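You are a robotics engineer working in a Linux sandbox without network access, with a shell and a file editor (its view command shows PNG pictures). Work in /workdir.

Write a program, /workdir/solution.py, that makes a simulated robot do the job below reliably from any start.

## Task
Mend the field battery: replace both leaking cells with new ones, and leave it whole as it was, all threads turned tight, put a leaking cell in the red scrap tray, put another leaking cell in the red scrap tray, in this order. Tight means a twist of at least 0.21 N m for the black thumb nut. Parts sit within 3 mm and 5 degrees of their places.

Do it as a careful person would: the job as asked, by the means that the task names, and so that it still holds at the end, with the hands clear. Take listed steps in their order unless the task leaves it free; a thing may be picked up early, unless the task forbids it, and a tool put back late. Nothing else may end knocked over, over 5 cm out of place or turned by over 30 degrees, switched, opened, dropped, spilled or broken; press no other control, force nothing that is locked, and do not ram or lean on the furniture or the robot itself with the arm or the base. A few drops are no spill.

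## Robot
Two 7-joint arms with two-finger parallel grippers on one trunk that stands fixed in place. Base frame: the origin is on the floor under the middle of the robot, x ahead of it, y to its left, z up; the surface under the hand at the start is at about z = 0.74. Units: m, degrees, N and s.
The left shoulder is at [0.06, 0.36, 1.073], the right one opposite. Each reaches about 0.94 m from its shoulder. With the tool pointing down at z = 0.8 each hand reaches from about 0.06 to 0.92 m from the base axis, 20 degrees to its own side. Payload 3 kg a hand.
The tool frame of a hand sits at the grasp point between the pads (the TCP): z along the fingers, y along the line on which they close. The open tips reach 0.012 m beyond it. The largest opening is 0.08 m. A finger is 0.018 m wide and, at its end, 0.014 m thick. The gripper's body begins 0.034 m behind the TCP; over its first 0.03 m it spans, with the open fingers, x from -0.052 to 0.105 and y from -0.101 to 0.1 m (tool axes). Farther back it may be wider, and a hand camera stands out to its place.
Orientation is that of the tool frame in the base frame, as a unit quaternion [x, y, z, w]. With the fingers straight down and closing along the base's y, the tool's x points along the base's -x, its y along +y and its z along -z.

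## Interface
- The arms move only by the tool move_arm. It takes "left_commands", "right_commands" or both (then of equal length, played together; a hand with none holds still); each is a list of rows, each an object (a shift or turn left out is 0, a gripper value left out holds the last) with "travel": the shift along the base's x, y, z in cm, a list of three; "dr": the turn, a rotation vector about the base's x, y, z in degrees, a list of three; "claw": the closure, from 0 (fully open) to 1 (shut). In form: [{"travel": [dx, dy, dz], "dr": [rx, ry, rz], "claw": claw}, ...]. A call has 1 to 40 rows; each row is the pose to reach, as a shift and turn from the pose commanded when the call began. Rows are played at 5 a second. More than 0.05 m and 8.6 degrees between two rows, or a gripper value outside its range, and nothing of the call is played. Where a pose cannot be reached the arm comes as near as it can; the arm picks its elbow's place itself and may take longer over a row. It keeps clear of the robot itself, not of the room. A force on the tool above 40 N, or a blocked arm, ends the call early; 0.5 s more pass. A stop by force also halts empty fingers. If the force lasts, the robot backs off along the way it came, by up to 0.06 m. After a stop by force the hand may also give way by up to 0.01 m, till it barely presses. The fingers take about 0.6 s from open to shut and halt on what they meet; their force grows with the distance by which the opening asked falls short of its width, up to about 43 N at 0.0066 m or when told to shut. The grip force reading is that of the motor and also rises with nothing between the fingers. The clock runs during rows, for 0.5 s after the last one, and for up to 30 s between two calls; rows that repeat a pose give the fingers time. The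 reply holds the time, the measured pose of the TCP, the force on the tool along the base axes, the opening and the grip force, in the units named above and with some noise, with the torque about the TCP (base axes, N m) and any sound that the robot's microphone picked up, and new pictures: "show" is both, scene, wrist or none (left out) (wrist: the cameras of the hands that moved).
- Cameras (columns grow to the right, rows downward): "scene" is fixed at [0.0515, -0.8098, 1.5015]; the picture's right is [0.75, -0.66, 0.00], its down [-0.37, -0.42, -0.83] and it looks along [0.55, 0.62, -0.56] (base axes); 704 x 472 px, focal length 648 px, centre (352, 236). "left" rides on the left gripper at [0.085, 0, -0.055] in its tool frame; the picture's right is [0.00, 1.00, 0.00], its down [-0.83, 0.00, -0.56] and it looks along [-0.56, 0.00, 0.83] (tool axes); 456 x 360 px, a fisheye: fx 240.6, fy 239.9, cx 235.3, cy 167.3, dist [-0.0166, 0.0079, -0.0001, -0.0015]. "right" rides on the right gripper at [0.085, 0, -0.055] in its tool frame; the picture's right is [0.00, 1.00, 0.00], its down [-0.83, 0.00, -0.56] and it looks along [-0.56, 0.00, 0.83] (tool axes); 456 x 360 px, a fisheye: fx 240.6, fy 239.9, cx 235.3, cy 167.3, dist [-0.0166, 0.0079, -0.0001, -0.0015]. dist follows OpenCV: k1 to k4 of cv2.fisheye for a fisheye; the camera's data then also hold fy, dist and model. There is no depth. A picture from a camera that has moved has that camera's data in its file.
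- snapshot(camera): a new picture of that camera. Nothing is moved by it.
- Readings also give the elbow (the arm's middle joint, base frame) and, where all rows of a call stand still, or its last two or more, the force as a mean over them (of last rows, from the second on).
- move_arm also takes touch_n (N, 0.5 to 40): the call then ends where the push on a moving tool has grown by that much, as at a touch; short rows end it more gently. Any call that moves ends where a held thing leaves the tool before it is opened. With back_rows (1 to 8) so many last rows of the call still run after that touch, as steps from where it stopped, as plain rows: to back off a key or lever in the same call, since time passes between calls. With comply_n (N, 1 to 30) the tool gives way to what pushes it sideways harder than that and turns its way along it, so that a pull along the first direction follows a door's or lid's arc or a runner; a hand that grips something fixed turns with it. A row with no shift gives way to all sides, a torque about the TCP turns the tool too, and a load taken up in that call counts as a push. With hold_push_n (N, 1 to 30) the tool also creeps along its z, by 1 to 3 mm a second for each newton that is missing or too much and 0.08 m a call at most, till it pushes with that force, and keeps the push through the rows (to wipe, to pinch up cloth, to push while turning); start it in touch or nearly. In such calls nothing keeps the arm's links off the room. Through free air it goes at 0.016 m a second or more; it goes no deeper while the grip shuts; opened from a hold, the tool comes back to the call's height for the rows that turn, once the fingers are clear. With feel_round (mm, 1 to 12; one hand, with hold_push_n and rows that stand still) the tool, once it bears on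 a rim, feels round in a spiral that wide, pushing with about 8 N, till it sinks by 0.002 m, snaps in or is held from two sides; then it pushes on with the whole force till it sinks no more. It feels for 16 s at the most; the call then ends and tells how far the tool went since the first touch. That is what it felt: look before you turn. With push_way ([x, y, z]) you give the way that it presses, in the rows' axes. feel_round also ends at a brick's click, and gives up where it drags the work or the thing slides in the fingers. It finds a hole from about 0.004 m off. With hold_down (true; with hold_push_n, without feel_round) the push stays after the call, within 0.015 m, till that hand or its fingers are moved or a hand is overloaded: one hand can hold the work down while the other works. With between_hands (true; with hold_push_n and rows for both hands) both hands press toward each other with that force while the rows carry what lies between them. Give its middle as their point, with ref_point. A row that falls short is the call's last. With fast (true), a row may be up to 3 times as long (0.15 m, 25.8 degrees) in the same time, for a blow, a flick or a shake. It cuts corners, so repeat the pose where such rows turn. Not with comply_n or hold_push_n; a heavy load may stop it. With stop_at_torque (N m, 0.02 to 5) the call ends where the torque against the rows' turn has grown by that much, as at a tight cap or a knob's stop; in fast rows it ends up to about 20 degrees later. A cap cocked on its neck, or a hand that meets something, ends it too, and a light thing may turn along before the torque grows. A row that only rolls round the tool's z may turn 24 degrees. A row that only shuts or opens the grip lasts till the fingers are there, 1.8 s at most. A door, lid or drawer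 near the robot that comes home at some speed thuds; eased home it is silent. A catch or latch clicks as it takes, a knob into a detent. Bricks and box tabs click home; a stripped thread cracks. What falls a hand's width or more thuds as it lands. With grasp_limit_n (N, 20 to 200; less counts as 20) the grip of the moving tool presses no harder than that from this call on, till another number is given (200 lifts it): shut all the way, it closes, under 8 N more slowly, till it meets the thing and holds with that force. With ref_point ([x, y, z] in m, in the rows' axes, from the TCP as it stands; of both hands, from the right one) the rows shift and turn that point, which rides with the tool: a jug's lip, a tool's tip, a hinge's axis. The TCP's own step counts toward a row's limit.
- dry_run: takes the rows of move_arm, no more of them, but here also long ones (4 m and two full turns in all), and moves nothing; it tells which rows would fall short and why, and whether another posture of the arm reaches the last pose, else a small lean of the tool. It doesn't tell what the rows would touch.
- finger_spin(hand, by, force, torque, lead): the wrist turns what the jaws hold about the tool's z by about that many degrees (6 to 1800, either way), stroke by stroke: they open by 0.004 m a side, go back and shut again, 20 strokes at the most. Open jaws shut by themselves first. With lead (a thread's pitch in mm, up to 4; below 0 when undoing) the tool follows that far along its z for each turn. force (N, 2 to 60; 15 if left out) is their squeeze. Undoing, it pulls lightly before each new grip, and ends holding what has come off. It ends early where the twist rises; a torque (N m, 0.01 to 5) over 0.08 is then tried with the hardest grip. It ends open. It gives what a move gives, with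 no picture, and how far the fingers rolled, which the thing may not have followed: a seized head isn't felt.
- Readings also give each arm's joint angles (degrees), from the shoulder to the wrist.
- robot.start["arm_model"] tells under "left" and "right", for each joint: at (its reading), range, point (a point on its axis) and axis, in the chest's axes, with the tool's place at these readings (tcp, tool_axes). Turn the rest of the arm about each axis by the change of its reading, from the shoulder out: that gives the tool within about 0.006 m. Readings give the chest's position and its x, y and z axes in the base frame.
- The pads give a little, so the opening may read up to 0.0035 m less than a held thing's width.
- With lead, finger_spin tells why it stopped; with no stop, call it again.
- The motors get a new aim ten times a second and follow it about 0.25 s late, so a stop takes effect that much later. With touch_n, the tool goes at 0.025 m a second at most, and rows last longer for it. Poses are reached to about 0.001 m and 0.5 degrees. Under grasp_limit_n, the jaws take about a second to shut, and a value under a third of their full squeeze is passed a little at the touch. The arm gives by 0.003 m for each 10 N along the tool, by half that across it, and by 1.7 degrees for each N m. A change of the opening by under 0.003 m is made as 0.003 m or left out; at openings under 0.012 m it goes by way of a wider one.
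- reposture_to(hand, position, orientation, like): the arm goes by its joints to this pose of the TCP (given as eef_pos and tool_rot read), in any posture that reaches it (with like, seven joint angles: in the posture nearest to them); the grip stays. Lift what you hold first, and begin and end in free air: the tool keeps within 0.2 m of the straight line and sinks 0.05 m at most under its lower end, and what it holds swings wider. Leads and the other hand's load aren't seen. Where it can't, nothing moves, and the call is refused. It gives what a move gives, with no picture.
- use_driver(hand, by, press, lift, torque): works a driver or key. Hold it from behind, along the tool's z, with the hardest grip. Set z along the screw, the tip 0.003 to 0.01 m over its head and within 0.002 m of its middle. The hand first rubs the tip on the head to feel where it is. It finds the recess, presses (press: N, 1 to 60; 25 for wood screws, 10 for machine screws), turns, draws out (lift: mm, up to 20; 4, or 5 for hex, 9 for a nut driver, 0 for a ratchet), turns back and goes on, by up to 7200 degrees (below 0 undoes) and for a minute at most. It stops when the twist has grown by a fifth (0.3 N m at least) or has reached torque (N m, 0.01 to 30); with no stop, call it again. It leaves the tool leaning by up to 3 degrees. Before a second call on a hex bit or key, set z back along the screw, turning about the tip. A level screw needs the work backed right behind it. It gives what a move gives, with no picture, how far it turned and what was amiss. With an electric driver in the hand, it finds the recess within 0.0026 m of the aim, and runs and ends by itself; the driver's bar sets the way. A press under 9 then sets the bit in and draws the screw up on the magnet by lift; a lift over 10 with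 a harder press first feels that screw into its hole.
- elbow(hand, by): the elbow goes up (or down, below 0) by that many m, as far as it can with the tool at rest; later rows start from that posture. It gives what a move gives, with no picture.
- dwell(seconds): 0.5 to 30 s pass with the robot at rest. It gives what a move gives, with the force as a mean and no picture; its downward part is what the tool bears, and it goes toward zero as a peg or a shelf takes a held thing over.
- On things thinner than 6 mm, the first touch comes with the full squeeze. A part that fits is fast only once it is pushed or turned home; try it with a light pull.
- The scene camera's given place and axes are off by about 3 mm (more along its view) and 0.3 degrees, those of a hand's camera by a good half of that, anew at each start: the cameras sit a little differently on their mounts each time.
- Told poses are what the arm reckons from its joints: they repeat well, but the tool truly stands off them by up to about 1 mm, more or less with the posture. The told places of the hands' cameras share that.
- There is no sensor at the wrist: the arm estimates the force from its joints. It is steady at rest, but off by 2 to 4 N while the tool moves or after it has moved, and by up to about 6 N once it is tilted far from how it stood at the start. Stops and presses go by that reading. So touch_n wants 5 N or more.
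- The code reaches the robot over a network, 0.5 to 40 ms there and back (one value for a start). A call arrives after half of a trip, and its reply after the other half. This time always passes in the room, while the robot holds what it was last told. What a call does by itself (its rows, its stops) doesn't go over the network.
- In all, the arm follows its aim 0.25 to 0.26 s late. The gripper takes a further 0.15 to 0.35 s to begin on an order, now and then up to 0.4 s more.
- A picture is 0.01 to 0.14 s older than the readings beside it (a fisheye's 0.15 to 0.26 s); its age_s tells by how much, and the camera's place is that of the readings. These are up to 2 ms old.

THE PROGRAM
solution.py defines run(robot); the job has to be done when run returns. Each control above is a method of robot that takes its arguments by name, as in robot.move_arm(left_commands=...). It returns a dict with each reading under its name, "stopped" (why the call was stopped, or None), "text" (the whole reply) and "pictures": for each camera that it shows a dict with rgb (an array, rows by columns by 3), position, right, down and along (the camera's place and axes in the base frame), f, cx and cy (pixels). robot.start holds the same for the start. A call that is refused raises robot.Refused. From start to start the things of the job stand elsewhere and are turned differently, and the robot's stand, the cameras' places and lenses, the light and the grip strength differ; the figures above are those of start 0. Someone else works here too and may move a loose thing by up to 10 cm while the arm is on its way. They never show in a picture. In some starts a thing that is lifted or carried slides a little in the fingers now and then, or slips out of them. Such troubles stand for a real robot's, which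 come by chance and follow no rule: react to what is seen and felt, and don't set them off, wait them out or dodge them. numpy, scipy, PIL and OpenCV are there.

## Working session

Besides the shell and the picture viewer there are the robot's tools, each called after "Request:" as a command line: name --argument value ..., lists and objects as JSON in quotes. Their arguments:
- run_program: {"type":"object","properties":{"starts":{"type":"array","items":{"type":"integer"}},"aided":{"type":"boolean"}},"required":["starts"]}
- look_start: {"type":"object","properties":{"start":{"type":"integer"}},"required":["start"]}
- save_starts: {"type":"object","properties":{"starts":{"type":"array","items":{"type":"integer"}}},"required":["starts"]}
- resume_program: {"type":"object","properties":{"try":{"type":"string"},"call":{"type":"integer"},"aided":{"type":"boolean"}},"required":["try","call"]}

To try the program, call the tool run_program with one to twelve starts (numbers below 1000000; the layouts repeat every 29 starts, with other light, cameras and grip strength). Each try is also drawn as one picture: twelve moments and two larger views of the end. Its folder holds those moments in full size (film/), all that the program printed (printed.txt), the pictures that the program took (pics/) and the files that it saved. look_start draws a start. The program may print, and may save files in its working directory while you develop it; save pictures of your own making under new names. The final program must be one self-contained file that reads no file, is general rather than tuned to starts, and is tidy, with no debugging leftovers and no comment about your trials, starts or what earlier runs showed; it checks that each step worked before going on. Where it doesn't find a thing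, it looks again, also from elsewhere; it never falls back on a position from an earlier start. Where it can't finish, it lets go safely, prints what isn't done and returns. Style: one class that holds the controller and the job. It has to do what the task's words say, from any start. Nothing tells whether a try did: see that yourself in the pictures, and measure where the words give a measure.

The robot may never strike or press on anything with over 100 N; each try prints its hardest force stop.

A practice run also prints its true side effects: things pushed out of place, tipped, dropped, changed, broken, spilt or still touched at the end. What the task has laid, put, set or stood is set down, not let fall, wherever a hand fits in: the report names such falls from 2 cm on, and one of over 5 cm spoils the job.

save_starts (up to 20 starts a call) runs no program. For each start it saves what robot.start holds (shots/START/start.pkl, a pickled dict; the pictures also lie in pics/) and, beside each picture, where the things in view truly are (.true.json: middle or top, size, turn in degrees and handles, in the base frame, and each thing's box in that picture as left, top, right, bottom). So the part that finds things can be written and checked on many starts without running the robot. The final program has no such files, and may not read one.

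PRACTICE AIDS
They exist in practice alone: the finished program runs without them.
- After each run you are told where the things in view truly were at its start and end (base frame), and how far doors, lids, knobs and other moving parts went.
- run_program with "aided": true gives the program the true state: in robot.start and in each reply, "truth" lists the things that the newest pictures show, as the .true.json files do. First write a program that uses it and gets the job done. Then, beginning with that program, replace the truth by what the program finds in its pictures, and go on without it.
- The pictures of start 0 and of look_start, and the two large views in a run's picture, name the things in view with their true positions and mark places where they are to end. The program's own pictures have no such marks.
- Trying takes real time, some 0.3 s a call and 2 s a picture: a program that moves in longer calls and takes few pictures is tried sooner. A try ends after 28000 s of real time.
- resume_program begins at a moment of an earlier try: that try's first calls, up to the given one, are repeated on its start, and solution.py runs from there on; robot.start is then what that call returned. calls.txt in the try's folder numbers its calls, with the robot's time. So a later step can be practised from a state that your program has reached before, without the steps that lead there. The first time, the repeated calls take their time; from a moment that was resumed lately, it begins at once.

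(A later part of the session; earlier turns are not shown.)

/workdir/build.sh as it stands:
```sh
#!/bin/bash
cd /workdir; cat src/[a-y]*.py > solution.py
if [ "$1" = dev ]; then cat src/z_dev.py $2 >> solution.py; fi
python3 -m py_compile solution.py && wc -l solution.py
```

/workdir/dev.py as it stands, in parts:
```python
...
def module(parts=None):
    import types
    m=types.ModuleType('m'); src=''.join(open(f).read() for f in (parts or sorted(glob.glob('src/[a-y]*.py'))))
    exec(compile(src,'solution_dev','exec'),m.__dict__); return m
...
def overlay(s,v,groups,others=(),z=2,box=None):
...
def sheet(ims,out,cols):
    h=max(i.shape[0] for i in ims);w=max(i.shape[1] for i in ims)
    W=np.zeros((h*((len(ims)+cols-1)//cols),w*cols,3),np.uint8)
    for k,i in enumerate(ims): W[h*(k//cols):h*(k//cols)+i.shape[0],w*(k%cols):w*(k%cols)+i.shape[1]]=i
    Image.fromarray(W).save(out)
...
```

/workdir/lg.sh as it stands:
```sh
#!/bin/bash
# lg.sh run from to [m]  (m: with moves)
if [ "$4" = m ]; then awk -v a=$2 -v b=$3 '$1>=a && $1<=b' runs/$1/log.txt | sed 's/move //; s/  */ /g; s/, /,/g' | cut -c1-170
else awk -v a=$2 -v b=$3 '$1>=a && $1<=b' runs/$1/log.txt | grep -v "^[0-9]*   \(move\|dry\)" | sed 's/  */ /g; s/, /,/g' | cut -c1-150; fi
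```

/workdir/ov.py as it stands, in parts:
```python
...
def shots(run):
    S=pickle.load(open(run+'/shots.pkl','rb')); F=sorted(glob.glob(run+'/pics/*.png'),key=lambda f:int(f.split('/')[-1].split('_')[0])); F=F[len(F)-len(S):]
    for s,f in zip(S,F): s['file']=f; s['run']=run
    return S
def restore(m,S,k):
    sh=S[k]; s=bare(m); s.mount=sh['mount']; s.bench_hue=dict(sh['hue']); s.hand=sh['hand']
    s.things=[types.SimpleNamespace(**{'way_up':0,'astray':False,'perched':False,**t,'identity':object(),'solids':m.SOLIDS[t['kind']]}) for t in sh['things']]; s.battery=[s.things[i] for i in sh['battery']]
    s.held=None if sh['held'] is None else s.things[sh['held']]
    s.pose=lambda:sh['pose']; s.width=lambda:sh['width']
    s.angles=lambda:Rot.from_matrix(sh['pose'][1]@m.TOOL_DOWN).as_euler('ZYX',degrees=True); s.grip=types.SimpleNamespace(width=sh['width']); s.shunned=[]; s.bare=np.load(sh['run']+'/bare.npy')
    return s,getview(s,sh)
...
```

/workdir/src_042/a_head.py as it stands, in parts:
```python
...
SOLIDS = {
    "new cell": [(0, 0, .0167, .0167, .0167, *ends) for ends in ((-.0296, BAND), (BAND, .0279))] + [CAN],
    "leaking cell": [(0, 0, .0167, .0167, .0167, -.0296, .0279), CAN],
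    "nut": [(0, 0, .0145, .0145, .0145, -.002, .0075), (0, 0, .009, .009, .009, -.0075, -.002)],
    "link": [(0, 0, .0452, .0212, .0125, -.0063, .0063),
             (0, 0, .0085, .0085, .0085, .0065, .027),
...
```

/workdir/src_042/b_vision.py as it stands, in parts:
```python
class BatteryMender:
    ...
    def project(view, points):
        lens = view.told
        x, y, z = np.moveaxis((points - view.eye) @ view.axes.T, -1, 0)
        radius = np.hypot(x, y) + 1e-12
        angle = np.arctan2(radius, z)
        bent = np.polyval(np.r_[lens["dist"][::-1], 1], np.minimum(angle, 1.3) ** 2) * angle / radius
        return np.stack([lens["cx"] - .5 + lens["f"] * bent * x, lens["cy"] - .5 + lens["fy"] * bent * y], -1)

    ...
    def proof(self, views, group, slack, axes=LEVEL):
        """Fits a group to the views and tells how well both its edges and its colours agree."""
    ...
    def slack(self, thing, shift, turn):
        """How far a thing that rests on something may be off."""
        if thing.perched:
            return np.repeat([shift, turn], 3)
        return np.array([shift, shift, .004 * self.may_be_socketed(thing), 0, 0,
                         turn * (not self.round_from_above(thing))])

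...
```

```bash
cd /workdir; ./build.sh; cat > t18.py <<'E'
from ov import *
import sys
m=module()
ims=[]
for run,k in (('runs/043_start44',156),('runs/043_start59',92),('runs/043_start59',97),('runs/043_start58',100)):
    S=shots(run); s,v=restore(m,S,k); t=[t for t in s.things if t.kind=='tray'][0]
    T=[x for sh in S for x in sh['truth'] or [] if x['name']=='red scrap tray' and 'centre' in x]
    if T: print(T[-1]); t.pos=np.array(T[-1]['centre'])
    p=s.project(v,t.pos[None])[0].astype(int); box=(max(p[0]-80,0),max(p[1]-65,0),p[0]+80,p[1]+65)
    ims.append(overlay(s,v,[[t]],[o for o in s.things if o is not t],z=4,box=box))
sheet(ims,'v/a.png',2)
E
python3 t18.py
```

```text
1549 solution.py
{'name': 'red scrap tray', 'centre': [0.728, 0.282, 0.76], 'size': [0.13, 0.11, 0.04], 'yaw': -91.0, 'tilt': 0, 'foot_top_z': [0.74, 0.78]}
{'name': 'red scrap tray', 'centre': [0.5, 0.282, 0.76], 'size': [0.13, 0.11, 0.04], 'yaw': -123.0, 'tilt': 0, 'foot_top_z': [0.74, 0.78]}
{'name': 'red scrap tray', 'centre': [0.5, 0.282, 0.76], 'size': [0.13, 0.11, 0.04], 'yaw': -123.0, 'tilt': 0, 'foot_top_z': [0.74, 0.78]}
{'name': 'red scrap tray', 'centre': [0.665, 0.204, 0.76], 'size': [0.13, 0.11, 0.04], 'yaw': -123.0, 'tilt': 0, 'foot_top_z': [0.74, 0.78]}
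```

View /workdir/v/a.png

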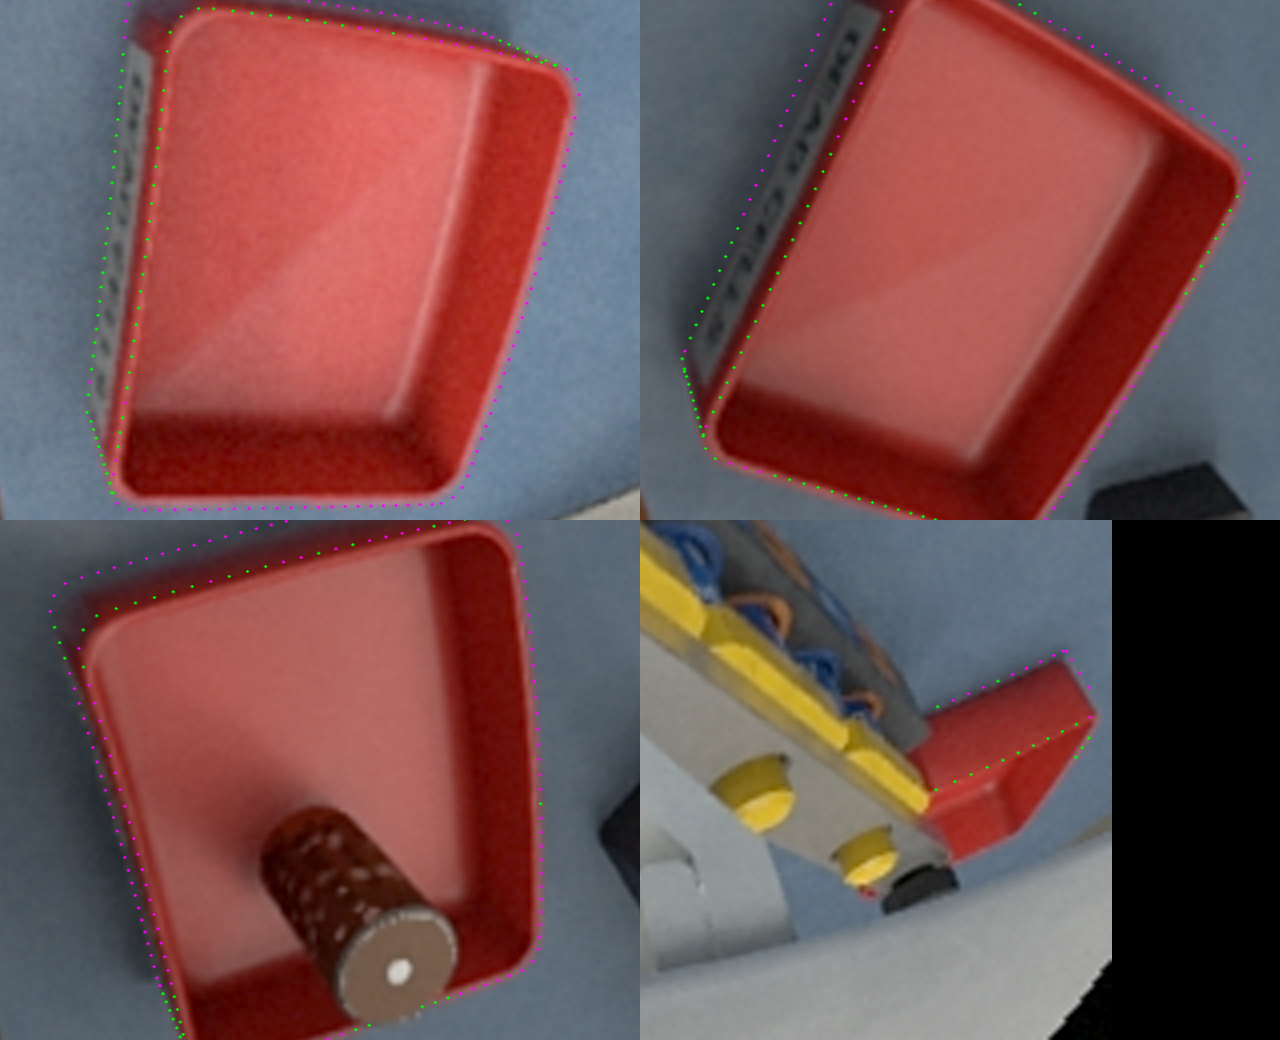

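```bash
cd /workdir; cat > t18.py <<'E'
from ov import *
import sys
m=module()
C=[]
for run in sorted(glob.glob('runs/043_start*')):
    L=open(run+'/log.txt').read().split('\n'); S=shots(run)
    T=[x for sh in S for x in sh['truth'] or [] if x['name']=='red scrap tray' and 'centre' in x][0]
    for i,l in enumerate(L):
        if 'fit tray' in l and 'look #' in L[i-2] and 'grip' in L[i-1]:
            k=int(L[i-2].split('#')[1]); s,v=restore(m,S,k); t=[t for t in s.things if t.kind=='tray'][0]
            C.append((s,v,t,t.pos,t.rot,np.array(T['centre'])))
print(len(C))
def score(solids,verbose=False):
    P=[];E=[]
    for s,v,t,pos,rot,c in C:
        t.solids=solids; t.pos,t.rot=pos,rot
        P.append(s.proof([v],[t],s.slack(t,.004,3))); E.append(np.linalg.norm((t.pos-c)[:2])*1000)
    if verbose: print(solids,np.round([np.min(P),np.mean(P),np.mean(E),np.max(E)],2),flush=True)
    return np.mean(P)
score(m.SOLIDS['tray'],1)
x=np.array([.064,.054,.011,.0195,.003,-.017])
def make(x): return [(0,0,x[0],x[1],x[2],round(x[5],4),x[3])]
best=score(make(x),1)
for step in (.001,.0005):
  for rep in range(2):
    for i in (0,1,2,3,5):
        for sg in (1,-1):
            y=x.copy(); y[i]=round(y[i]+sg*step*(3 if i in(2,5) else 1),4); sc=score(make(y))
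            if sc>best: best,x=sc,y; break
    score([tuple(map(float,make(x)[0]))],1)
E
python3 t18.py
```

```text
24
[(0, 0, 0.065, 0.055, 0.008, -0.019, 0.02)] [0.37 0.54 2.61 4.6 ]
[(0, 0, np.float64(0.064), np.float64(0.054), np.float64(0.011), np.float64(-0.017), np.float64(0.0195))] [0.61 0.76 2.47 4.1 ]
[(0.0, 0.0, 0.063, 0.053, 0.008, -0.017, 0.0185)] [0.76 0.86 2.   3.73]
[(0.0, 0.0, 0.063, 0.053, 0.008, -0.017, 0.0185)] [0.76 0.86 2.   3.73]
[(0.0, 0.0, 0.063, 0.053, 0.008, -0.0155, 0.0185)] [0.78 0.86 2.05 3.73]
[(0.0, 0.0, 0.063, 0.053, 0.008, -0.0155, 0.0185)] [0.78 0.86 2.05 3.73]
```

```bash
cd /workdir; grep -H "passed its limit" runs/0[2-4]*/log.txt | sed 's/runs\///; s/\/log.txt//; s/  */ /g' | cut -c1-175; grep -h "1.0 {'grasp_limit_n': 200}" runs/043*/log.txt | wc -l
```

```text
043_start44:303 move r t502.9 1r [] 1.0 {'grasp_limit_n': 200} -> [0.5214, -0.3207, 0.7537] [87.9, 0.2, 0.1] F[-0.6, 0.1, -0.3] T0.07 w0.0418 j7 -59.2 ['stopped in row 1 (righ
434
```

```bash
cd /workdir; python3 - <<'E'
import glob,re,numpy as np
def calls(d): return [(int(w[0]),float(w[1]),w[3]) for w in map(str.split,open(d+'/calls.txt'))]
for d in sorted(glob.glob('runs/042_start*'))+['runs/043_start44']:
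    C=calls(d); out=[]
    for i in range(4,len(C)-1):
        if [c[2][0] for c in C[i-2:i+2]]==list('smms') and C[i-3][2][0]=='m' and C[i-4][2][0]=='m' and i>30 and C[i+2][2][0]=='m' and C[i+3][2][0]=='m' and C[i+4][2][0] in 'md':
            out.append(f'{C[i][0]}:{C[i][1]-C[i-1][1]:.1f}')
    print(d[5:],' '.join(out))
E
grep -h "1.0 {'grasp_limit_n': 200}" -B1 runs/043_start43/log.txt | grep -o " t[0-9.]* " | paste - - | head -0
```

```text
042_start40 38:1.9 103:1.9 171:1.6 192:1.8 213:1.6 234:1.6 255:1.7 262:3.9 278:1.9 285:3.9 306:1.6 313:2.1 331:1.7 338:1.3 354:1.2 361:1.3 426:1.3 433:1.3 489:1.9 537:2.0 576:1.6 599:1.6
042_start41 38:1.9 103:2.0 171:1.7 192:1.7 214:1.6 235:1.9 257:1.6 264:4.0 280:1.6 287:3.9 303:1.8 310:2.3 329:1.6 336:1.3 352:1.7 359:1.4 424:1.8 431:1.4 487:1.9 535:1.9 572:2.0 595:1.6
042_start42 38:2.0 103:1.9 171:1.1 192:1.7 214:1.9 235:1.6 257:1.4 264:3.9 280:1.6 287:3.9 303:1.6 310:2.1 328:1.6 335:1.3 351:1.7 358:1.3 418:1.6 425:1.3 481:1.9 529:2.0 568:1.6 591:1.1
042_start43 38:1.9 103:1.9 171:1.1 192:1.7 214:1.7 235:1.7 257:1.7 264:3.9 280:1.2 287:3.9 303:1.6 310:2.2 328:1.7 335:1.3 351:1.4 358:1.4 431:1.6 438:1.3 494:2.0 542:2.0 581:1.7 604:1.1
042_start44 38:1.9 103:2.0 171:1.3 192:1.6 214:1.6 235:1.3 257:1.1 264:3.9 288:1.6 295:4.7 316:1.7 323:2.4 341:1.6 348:1.4 364:1.1 371:1.3 437:1.1 444:1.3 500:1.9 548:1.9 587:1.5 644:1.6 667:1.7
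042_start45 38:1.9 103:1.9 171:1.3 192:1.6 213:1.6 235:1.6 257:2.0 264:3.9 280:1.1 319:1.1 367:1.7 374:3.9 390:1.8 397:2.1 415:1.6 439:1.6 446:1.3 506:1.3 513:1.4 568:1.9 615:1.9 654:1.6 677:1.6
042_start46 38:1.9 103:1.9 170:1.1 191:1.6 212:1.3 233:1.6 255:1.8 262:3.9 278:1.6 285:3.9 307:1.6 314:2.1 332:1.6 339:1.3 355:1.1 362:1.3 421:1.6 428:1.3 484:1.9 532:1.9 579:1.6 601:1.6 624:1.6
042_start47 38:2.0 103:1.9 170:1.3 192:1.8 214:1.6 235:1.6 257:1.6 264:3.9 280:1.7 287:3.9 320:1.7 327:2.1 346:1.6 353:1.3 369:1.7 376:1.3 441:1.7 448:1.3 508:1.9 556:1.9 594:1.6 617:1.6
042_start48 38:1.9 103:1.9 171:1.6 192:1.7 214:1.6 235:1.1 256:1.6 294:1.7 301:3.9 317:1.6 324:3.9 340:1.6 347:2.1 365:1.3 405:1.6 412:1.4 428:1.6 435:1.3 500:1.1 507:1.3 562:1.9 610:1.9 649:1.6 672:1.6
042_start49 57:1.9 122:2.0 190:1.1 211:1.7 232:1.6 253:1.7 275:1.3 282:3.9 298:1.6 305:4.0 322:1.9 329:2.3 347:1.8 354:1.3 370:1.7 377:1.3 437:1.7 444:1.4 500:1.9 548:1.9 586:1.8 609:1.6
042_start50 38:1.9 103:1.9 170:1.6 191:1.6 212:1.6 233:1.6 255:1.1 262:3.9 279:1.8 286:3.9 302:1.6 309:2.3 327:1.6 334:1.3 350:1.6 357:1.4 430:1.3 437:1.3 493:1.9 541:2.0 579:1.8 602:1.6
042_start51 38:1.9 103:1.9 171:1.2 193:1.9 214:1.7 235:1.8 257:1.6 264:3.9 281:1.6 288:3.9 304:1.6 311:2.3 329:1.8 336:1.3 352:1.8 359:1.3 419:1.7 426:1.4 482:1.9 529:1.9 567:1.6 590:1.7
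043_start44 38:1.9 103:1.9 171:1.1 192:1.6 214:1.7 235:1.1 257:1.2 264:3.9 280:1.6 287:4.0 303:1.0 350:3.9 388:1.1 411:1.6 460:1.3 467:2.2 484:1.6 491:2.3 509:1.8 516:1.3 537:1.6 544:1.3 603:1.6 652:1.6 659:1.3 719:1.9 766:1.9 805:1.6 828:1.6
```

```bash
cd /workdir; for s in 43 50; do awk '$1>=352 && $1<=382 {printf "%s:%s%.1f ", $1, substr($4,1,1), $2-t} {t=$2}' runs/042_start$s/calls.txt; echo; done; ./lg.sh 043_start43 352 375 m | grep -v "^[0-9]* look" | cut -c1-175; python3 - <<'E'
import glob,cv2,numpy as np
rows=[]
for s in (43,50):
    F=[f for f in sorted(glob.glob(f'/workdir/runs/042_start{s}/pics/*.png')) if 356<=int(f.split('/')[-1].split('_')[0])<=382]
    ims=[]
    for f in F[:6]:
        im=cv2.resize(cv2.imread(f)[130:310,160:310],None,fx=1.5,fy=1.5,interpolation=cv2.INTER_CUBIC); cv2.putText(im,f'{s} '+f.split('/')[-1][:-4],(3,14),0,.45,(0,255,255),1); ims.append(im)
    while len(ims)<6: ims.append(ims[0]*0)
    rows.append(np.hstack(ims))
cv2.imwrite('/workdir/v/a.png',np.vstack(rows))
E
```

```text
352:s0.0 353:m1.0 354:m1.4 355:m1.5 356:s0.0 357:m1.5 358:m1.4 359:s0.0 360:m1.3 361:m1.7 362:m1.0 363:m0.7 364:s0.0 365:m2.1 366:m2.4 367:m1.9 368:m0.9 369:s0.1 370:m2.1 371:m1.7 372:m0.9 373:m1.8 374:m3.0 375:m1.4 376:m3.0 377:m1.0 378:m1.5 379:m3.0 380:m1.1 381:m3.1 382:m1.0 
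352:m1.0 353:m1.3 354:m3.1 355:s0.0 356:m1.5 357:m1.4 358:s0.0 359:m1.3 360:m1.9 361:m0.9 362:m0.8 363:s0.0 364:m1.3 365:m1.8 366:m1.1 367:m1.0 368:s0.0 369:m2.0 370:m1.9 371:m1.0 372:m1.5 373:m2.9 374:m1.1 375:m3.0 376:m0.9 377:m1.3 378:m2.9 379:m0.9 380:m3.0 381:m0.9 382:m1.4 
352 fit nut 0.86 at [0.5443,-0.2399,0.7474] h-149.9 up 1.0 moved [0.1,-0.2,-0.1] err [0.3,0.1,-0.6] tilt 0
353 r t579.0 2r [0.0,0.0,0.85] {'touch_n': 25} -> [0.5446,-0.2395,0.762] [60.0,-0.4,0.0] F[-1.3,0.6,-0.5] T0.0 w0.0288 j7 -47.2 
354 r t580.3 4r [0.0,0.0,11.17] -> [0.5441,-0.24,0.8743] [60.0,-0.2,-0.1] F[-1.2,-0.4,-1.4] T-0.09 w0.0288 j7 -46.9 
354 seat nut [right] t580.3
355 r t581.9 5r [9.12,3.01,-0.07] -> [0.6359,-0.2099,0.8734] [90.2,-0.5,-0.2] F[-0.6,-0.4,-0.2] T-0.12 w0.0288 j7 -75.2 
356 grip nut 0.83 [0.4,-0.2,6.4] pitch -0.5 tilt 0.1 err [0.1,0.8,-0.0] tilt 0
356 fit holder 0.82 at [0.6334,-0.0511,0.74] h90.2 up 1.0 moved [-1.4,-0.9,0.0] 
357 r t583.4 2r [-0.2,-0.09,0.06] -> [0.6336,-0.2102,0.8733] [90.2,-0.5,-0.2] F[-0.6,-0.3,-0.1] T-0.05 w0.0288 j7 -75.1 
358 r t584.8 4r [0.03,-0.06,-1.54] {'touch_n': 8} -> [0.6338,-0.211,0.8583] [90.2,-0.5,0.5] F[-0.3,0.0,0.6] T-0.04 w0.0288 j7 -75.2 
359 grip nut 0.90 [0.4,-0.3,6.3] pitch -0.5 tilt 0.1 err [0.1,0.7,0.0] tilt 0
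359 fit holder 0.69 at [0.6339,-0.0507,0.74] h90.2 up 1.0 moved [0.4,0.4,0.0] 
360 r t586.2 1r [0.03,0.06,-0.15] {'touch_n': 8} -> [0.6344,-0.2106,0.8567] [90.6,-0.5,-0.2] F[-0.8,0.1,0.5] T-0.05 w0.0288 j7 -75.4 
361 r t588.0 8r [0.0,0.0,-1.45] {'touch_n': 6} -> [0.6346,-0.2101,0.85] [90.6,-0.5,-0.2] F[-1.1,0.2,1.2] T0.05 w0.0288 j7 -75.4 ["stopped in row 7 (right hand): the force
362 r t589.0 2r [0.0,0.0,0.78] -> [0.6345,-0.2103,0.8577] [90.6,-0.5,-0.2] F[-0.8,0.2,0.5] T-0.05 w0.0288 j7 -75.4 
363 r t589.7 1r [-0.04,-0.01,0.01] {'touch_n': 8} -> [0.6337,-0.2111,0.8585] [90.2,-0.5,-0.2] F[-0.9,0.3,0.1] T-0.04 w0.0288 j7 -75.0 
364 grip nut 0.86 [0.3,-0.4,6.1] pitch -0.5 tilt 0.1 err [0.1,0.6,-0.6] tilt 0
364 fit holder 0.74 at [0.6335,-0.0509,0.74] h90.3 up 1.0 moved [-0.4,-0.2,0.0] 
365 r t591.1 1r [0.01,0.05,-0.19] {'touch_n': 8} -> [0.6337,-0.2095,0.8563] [90.2,-0.5,-0.2] F[-1.0,0.2,0.4] T-0.05 w0.0288 j7 -74.8 
366 r t593.0 8r [0.0,0.0,-1.45] {'touch_n': 6} -> [0.6338,-0.2096,0.8467] [90.2,-0.5,-0.2] F[-1.0,0.4,0.7] T0.04 w0.0288 j7 -74.8 ["stopped in row 7 (right hand): the for
367 r t594.1 1r [] 0.43374999999999997 -> [0.6338,-0.2097,0.8466] [90.2,-0.5,-0.2] F[-1.6,0.1,0.8] T0.02 w0.0449 j7 -74.8 
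368 r t595.1 2r [0.0,0.0,3.0] -> [0.6341,-0.2098,0.8771] [90.2,-0.5,-0.2] F[-1.2,0.3,0.1] T-0.04 w0.0449 j7 -74.9 
369 fit holder 0.79 at [0.6337,-0.0511,0.74] h90.2 up 1.0 moved [0.3,-0.2,0.0] 
369 fit nut 0.90 at [0.6342,-0.211,0.841] h-119.8 up 1.0 moved [-0.1,0.2,0.0] err [0.2,0.0,-0.0] tilt 0
369 run_down nut [right] t595.1
370 r t597.2 6r [0.01,-0.12,-2.96] {'touch_n': 8} -> [0.6339,-0.2112,0.847] [90.2,-0.5,-0.2] F[-1.3,-0.2,0.8] T0.0 w0.0449 j7 -74.8 
371 r t598.9 5r [0.0,0.0,0.0] -> [0.6341,-0.2116,0.847] [-159.9,-0.7,0.1] F[-1.1,-0.4,-0.3] T0.09 w0.0449 j7 -173.9 
372 r t599.8 2r [0.01,0.06,0.05] -> [0.6344,-0.211,0.848] [-160.0,0.2,0.3] F[-1.2,-0.9,-0.3] T0.01 w0.0449 j7 -173.7 
373 r t601.5 1r [] 1.0 {'grasp_limit_n': 20} -> [0.6343,-0.2107,0.8479] [-160.5,0.2,0.3] F[-1.0,-0.8,-0.4] T0.01 w0.0288 j7 -173.2 
374 r t604.5 12r [0.0,0.0,-0.09] -> [0.6336,-0.2106,0.8472] [-60.3,-0.1,-0.1] F[-4.9,-0.4,1.8] T0.01 w0.0288 j7 62.3 
375 r t606.0 1r [] 0.48375 -> [0.6336,-0.2106,0.8473] [-60.3,-0.1,-0.1] F[-1.3,0.0,-0.9] T0.03 w0.0408 j7 62.3 
```

View /workdir/v/a.png

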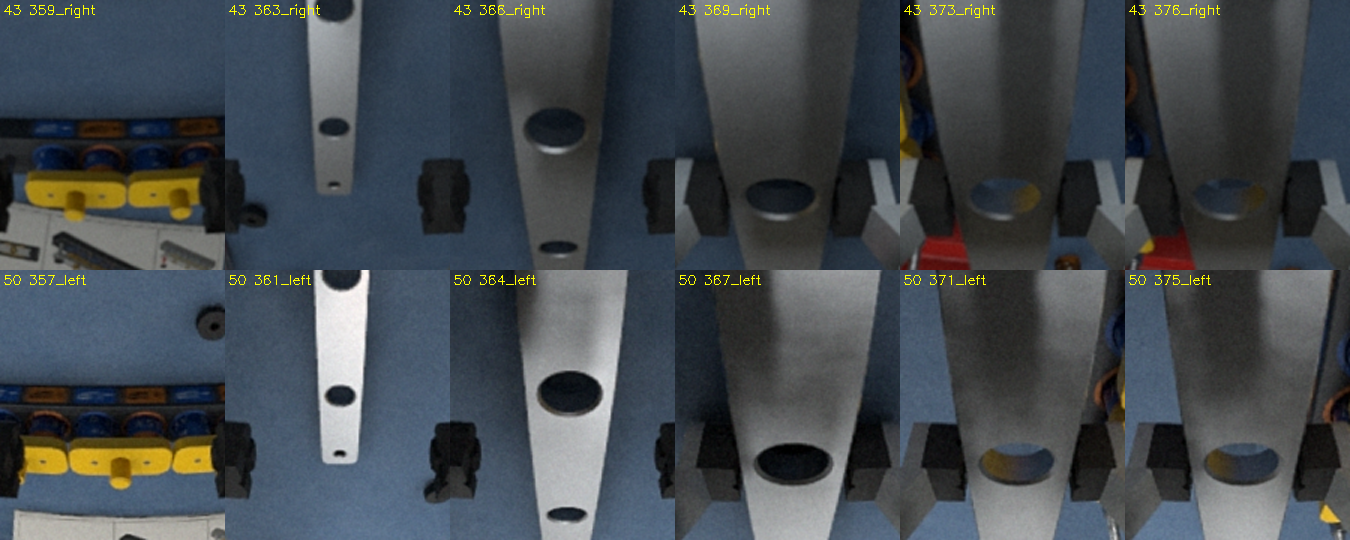

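```bash
cd /workdir && cmp solution.py solution_042.py && echo same && wc -l src/*.py solution.py && cat build.sh && cat ed.py
```

```text
same
   116 src/a_head.py
   485 src/b_vision.py
   328 src/c_motion.py
   620 src/d_job.py
   119 src/z_dev.py
  1549 solution.py
  3217 total
#!/bin/bash
cd /workdir; cat src/[a-y]*.py > solution.py
if [ "$1" = dev ]; then cat src/z_dev.py $2 >> solution.py; fi
python3 -m py_compile solution.py && wc -l solution.py
def sub(p,old,new):
    s=open(p).read(); assert s.count(old)==1,(p,s.count(old),old); open(p,'w').write(s.replace(old,new))
def block(p,a,b,new):
    s=open(p).read(); i=s.index(a); j=s.index(b,i); open(p,'w').write(s[:i]+new+s[j:])
V='src/b_vision.py'; J='src/d_job.py'; H='src/a_head.py'; M='src/c_motion.py'; Z='src/z_dev.py'
```

```bash
cd /workdir && cat src/a_head.py
```

```text
"""Mends the field battery: swaps its two leaking cells for new ones and scraps them."""
from itertools import product
from types import SimpleNamespace

import cv2
import numpy as np
from scipy import ndimage
from scipy.spatial import cKDTree
from scipy.spatial.transform import Rotation

BENCH = 0.74
UP = np.array([0.0, 0.0, 1.0])
LEVEL = np.eye(3)
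FLIPPED = np.diag([1.0, -1.0, -1.0])
ON_SIDE = np.array([[1.0, 0.0, 0.0], [0.0, 0.0, -1.0], [0.0, 1.0, 0.0]])
ON_PEG_AND_SIDE = Rotation.from_euler("x", 120, degrees=True).as_matrix()
ON_PEG_AND_END = Rotation.from_euler("y", 149, degrees=True).as_matrix()
TOOL_DOWN = np.diag([-1.0, 1.0, -1.0])
SIDES = {"left": 1, "right": -1}

# A solid is an upright prism in its thing's own frame:
# (x, y, half length, half width, corner radius, bottom, top). A cell's z points to its plus end.
STUDS = (-.16, .16)
LINKS = (-.092, 0, .092)
POCKETS = (-.115, -.069, -.023, .023, .069, .115)
BAND = 0.0117           # where a new cell's orange band begins
PEG = 0.017             # width of the peg on a link
PLATE = 0.0126          # thickness of a link
CAN = (0, 0, .0154, .0154, .0154, -.031, .0292)
SOLIDS = {
    "new cell": [(0, 0, .0167, .0167, .0167, *ends) for ends in ((-.0296, BAND), (BAND, .0279))] + [CAN],
    "leaking cell": [(0, 0, .0167, .0167, .0167, -.0296, .0279), CAN],
    "nut": [(0, 0, .0145, .0145, .0145, -.002, .0075), (0, 0, .009, .009, .009, -.0075, -.002)],
    "link": [(0, 0, .0452, .0212, .0125, -.0063, .0063),
             (0, 0, .0085, .0085, .0085, .0065, .027),
             (0, 0, .0067, .0067, .0067, .029, .0295)],
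    "bar": [(0, 0, .175, .0149, .007, -.0058, .0058)],
    "holder": [(0, 0, .18, .028, .006, .003, .0324)]
              + [(x, 0, .004, .004, .004, .032, .094) for x in STUDS]
              + [(x, 0, .003, .003, .003, .094, .098) for x in STUDS],
    "tray": [(0, 0, .065, .055, .008, -.019, .02)],
}
# A mark is a circle on a face: (x, z, radius, the side it faces).
MARKS = {
    "nut": [(0, side * .0075, .004, side) for side in (-1, 1)],
    "link": [(x, .0065, .003, 1) for x in (-.023, .023)],
    "bar": [(x, side * .006, radius, side) for side in (-1, 1)
            for radius, places in ((.0055, STUDS), (.0103, LINKS)) for x in places],
    "holder": [(x, .0324, radius, 1) for x in POCKETS for radius in (.0185, .0225)],
}
# The ways a thing can lie on the bench: (orientation, height of its origin, headings to try).
ANY_WAY, HALF_WAY = range(0, 360, 15), range(0, 180, 10)
RESTS = {
    "new cell": [(LEVEL, .033, [0]), (FLIPPED, .033, [0]), (ON_SIDE, .0165, ANY_WAY)],
    "leaking cell": [(LEVEL, .0305, [0]), (FLIPPED, .0305, [0]), (ON_SIDE, .0165, HALF_WAY)],
    "nut": [(LEVEL, .0075, [0]), (FLIPPED, .0075, [0]), (ON_SIDE, .0148, ANY_WAY)],
    "link": [(LEVEL, .0065, HALF_WAY), (ON_SIDE, .021, ANY_WAY),
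             (ON_PEG_AND_SIDE, .0215, ANY_WAY), (ON_PEG_AND_END, .0287, ANY_WAY)],
    "bar": [(LEVEL, .006, range(0, 180, 3))],
    "holder": [(LEVEL, 0, range(0, 180, 4))],
    "tray": [(LEVEL, .02, HALF_WAY)],
}
# Per part: its width in the fingers, how far above its origin they take it, the height of its
# origin when seated, how far it sinks from where it can first catch on its way there, the tilt
# from which it still rights itself, and the pinches for when it lies on its side:
# (how far along its axis, yaw from that axis, width).
CELL = SimpleNamespace(width=.0328, grasp=.022, seat=.0383, sink=.024, rights=20,
                       lying=[(along, 0, .0328) for along in (-.014, 0, .014)] + [(0, 90, .0605)])
PARTS = {
    "new cell": CELL,
    "leaking cell": CELL,
    "link": SimpleNamespace(width=.0418, grasp=.007, seat=.0675, sink=.013, rights=65, lying=[(.019, 0, PEG)]),
    "bar": SimpleNamespace(width=.0298, grasp=.0082, seat=.08, sink=.024, rights=55, lying=[(0, 90, .012)]),
    "nut": SimpleNamespace(width=.0293, grasp=.0065, seat=.101, sink=.0045, rights=45, lying=[(.003, 0, .0293)]),
}
# How the aim of the bar is varied from try to try: (along the battery, across it, degrees).
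NUDGES = np.array([(0, 0, 0), (1, 0, 0), (-1, 0, 0), (0, 0, 1), (0, 0, -1), (0, 1, 0), (0, -1, 0)]) * (.0012, .001, .35)
NUT_HOME = 0.0935       # height of a nut that bears on the bar
THREAD_PITCH = 0.00125
STROKE = 260            # degrees that the wrist turns a nut in one go
TIGHT = 0.3             # N m; leaves a margin over the 0.21 asked for
TRAY_FLOOR = -0.016     # from the tray's origin

SHOULDER = np.array([.06, .36])
REACH = 0.8
SAFE_HEIGHT = BENCH + 0.12      # all on the bench that has to be passed over is lower
WRIST_MIDDLE = {"left": -70, "right": 70}       # the yaw in the middle of each wrist's range
# However the arm is bent, its wrist stays in a cylinder round the tool's z: (radius, where it begins).
WRIST = (.16, -.155)
# What of the hand comes lowest as it pitches, in the tool frame: the wrist, the body, then the fingertips.
GRIPPER_CORNERS = np.array([(-WRIST[0], 0, WRIST[1]), (WRIST[0], 0, WRIST[1]),
                            (-.054, 0, -.036), (.092, 0, -.032), (.107, 0, -.048),
                            (-.009, 0, .0125), (.009, 0, .0125)])
# Boxes round one half of the gripper's body, its bracket and its camera: (least corner, greatest corner).
GRIPPER_BODY = [[(-.024, -1, -1), (.024, .102, -.034)], [(-.034, -1, -1), (.034, .102, -.047)],
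                [(-.054, -1, -1), (.06, .028, -.043)], [(.06, -1, -1), (.106, .035, -.035)]]
OPEN = 0.08
FULL_GRIP = 200
MOST_ROWS = 40
# Where a hand looks over the bench from: (x, y to its own side, z, pitch).
OUTLOOKS = [(.5, .22, 1.08, 20), (.64, .26, 1.02, 0)]
MORE_OUTLOOKS = [(.42, .02, 1.04, 20), (.73, .08, .98, 0), (.7, .42, .98, 0), (.48, .5, 1.04, 20)]

# Colour classes of a pixel, as bits.
BARE, BLUE, GREY, DARK, WARM, YELLOW, RED = (1 << bit for bit in range(7))
PAINT = {"new cell": BLUE, "leaking cell": WARM, "nut": DARK, "link": YELLOW, "bar": GREY,
         "holder": DARK | GREY | BLUE | WARM, "tray": RED}
LEAST_PROOF, SURE_PROOF, GOOD_PROOF = 0.3, 0.5, 0.7
PERCHED_DOUBT = 0.08    # a pose that is free in every way has to fit better by this much

# The bench is mapped on this grid of points.
GRID_STEP = 0.008
GRID = np.stack(np.meshgrid(np.arange(.16, 1.05, GRID_STEP), np.arange(-.8, .8, GRID_STEP), BENCH,
                            indexing="ij"), -1)[:, :, 0]
```

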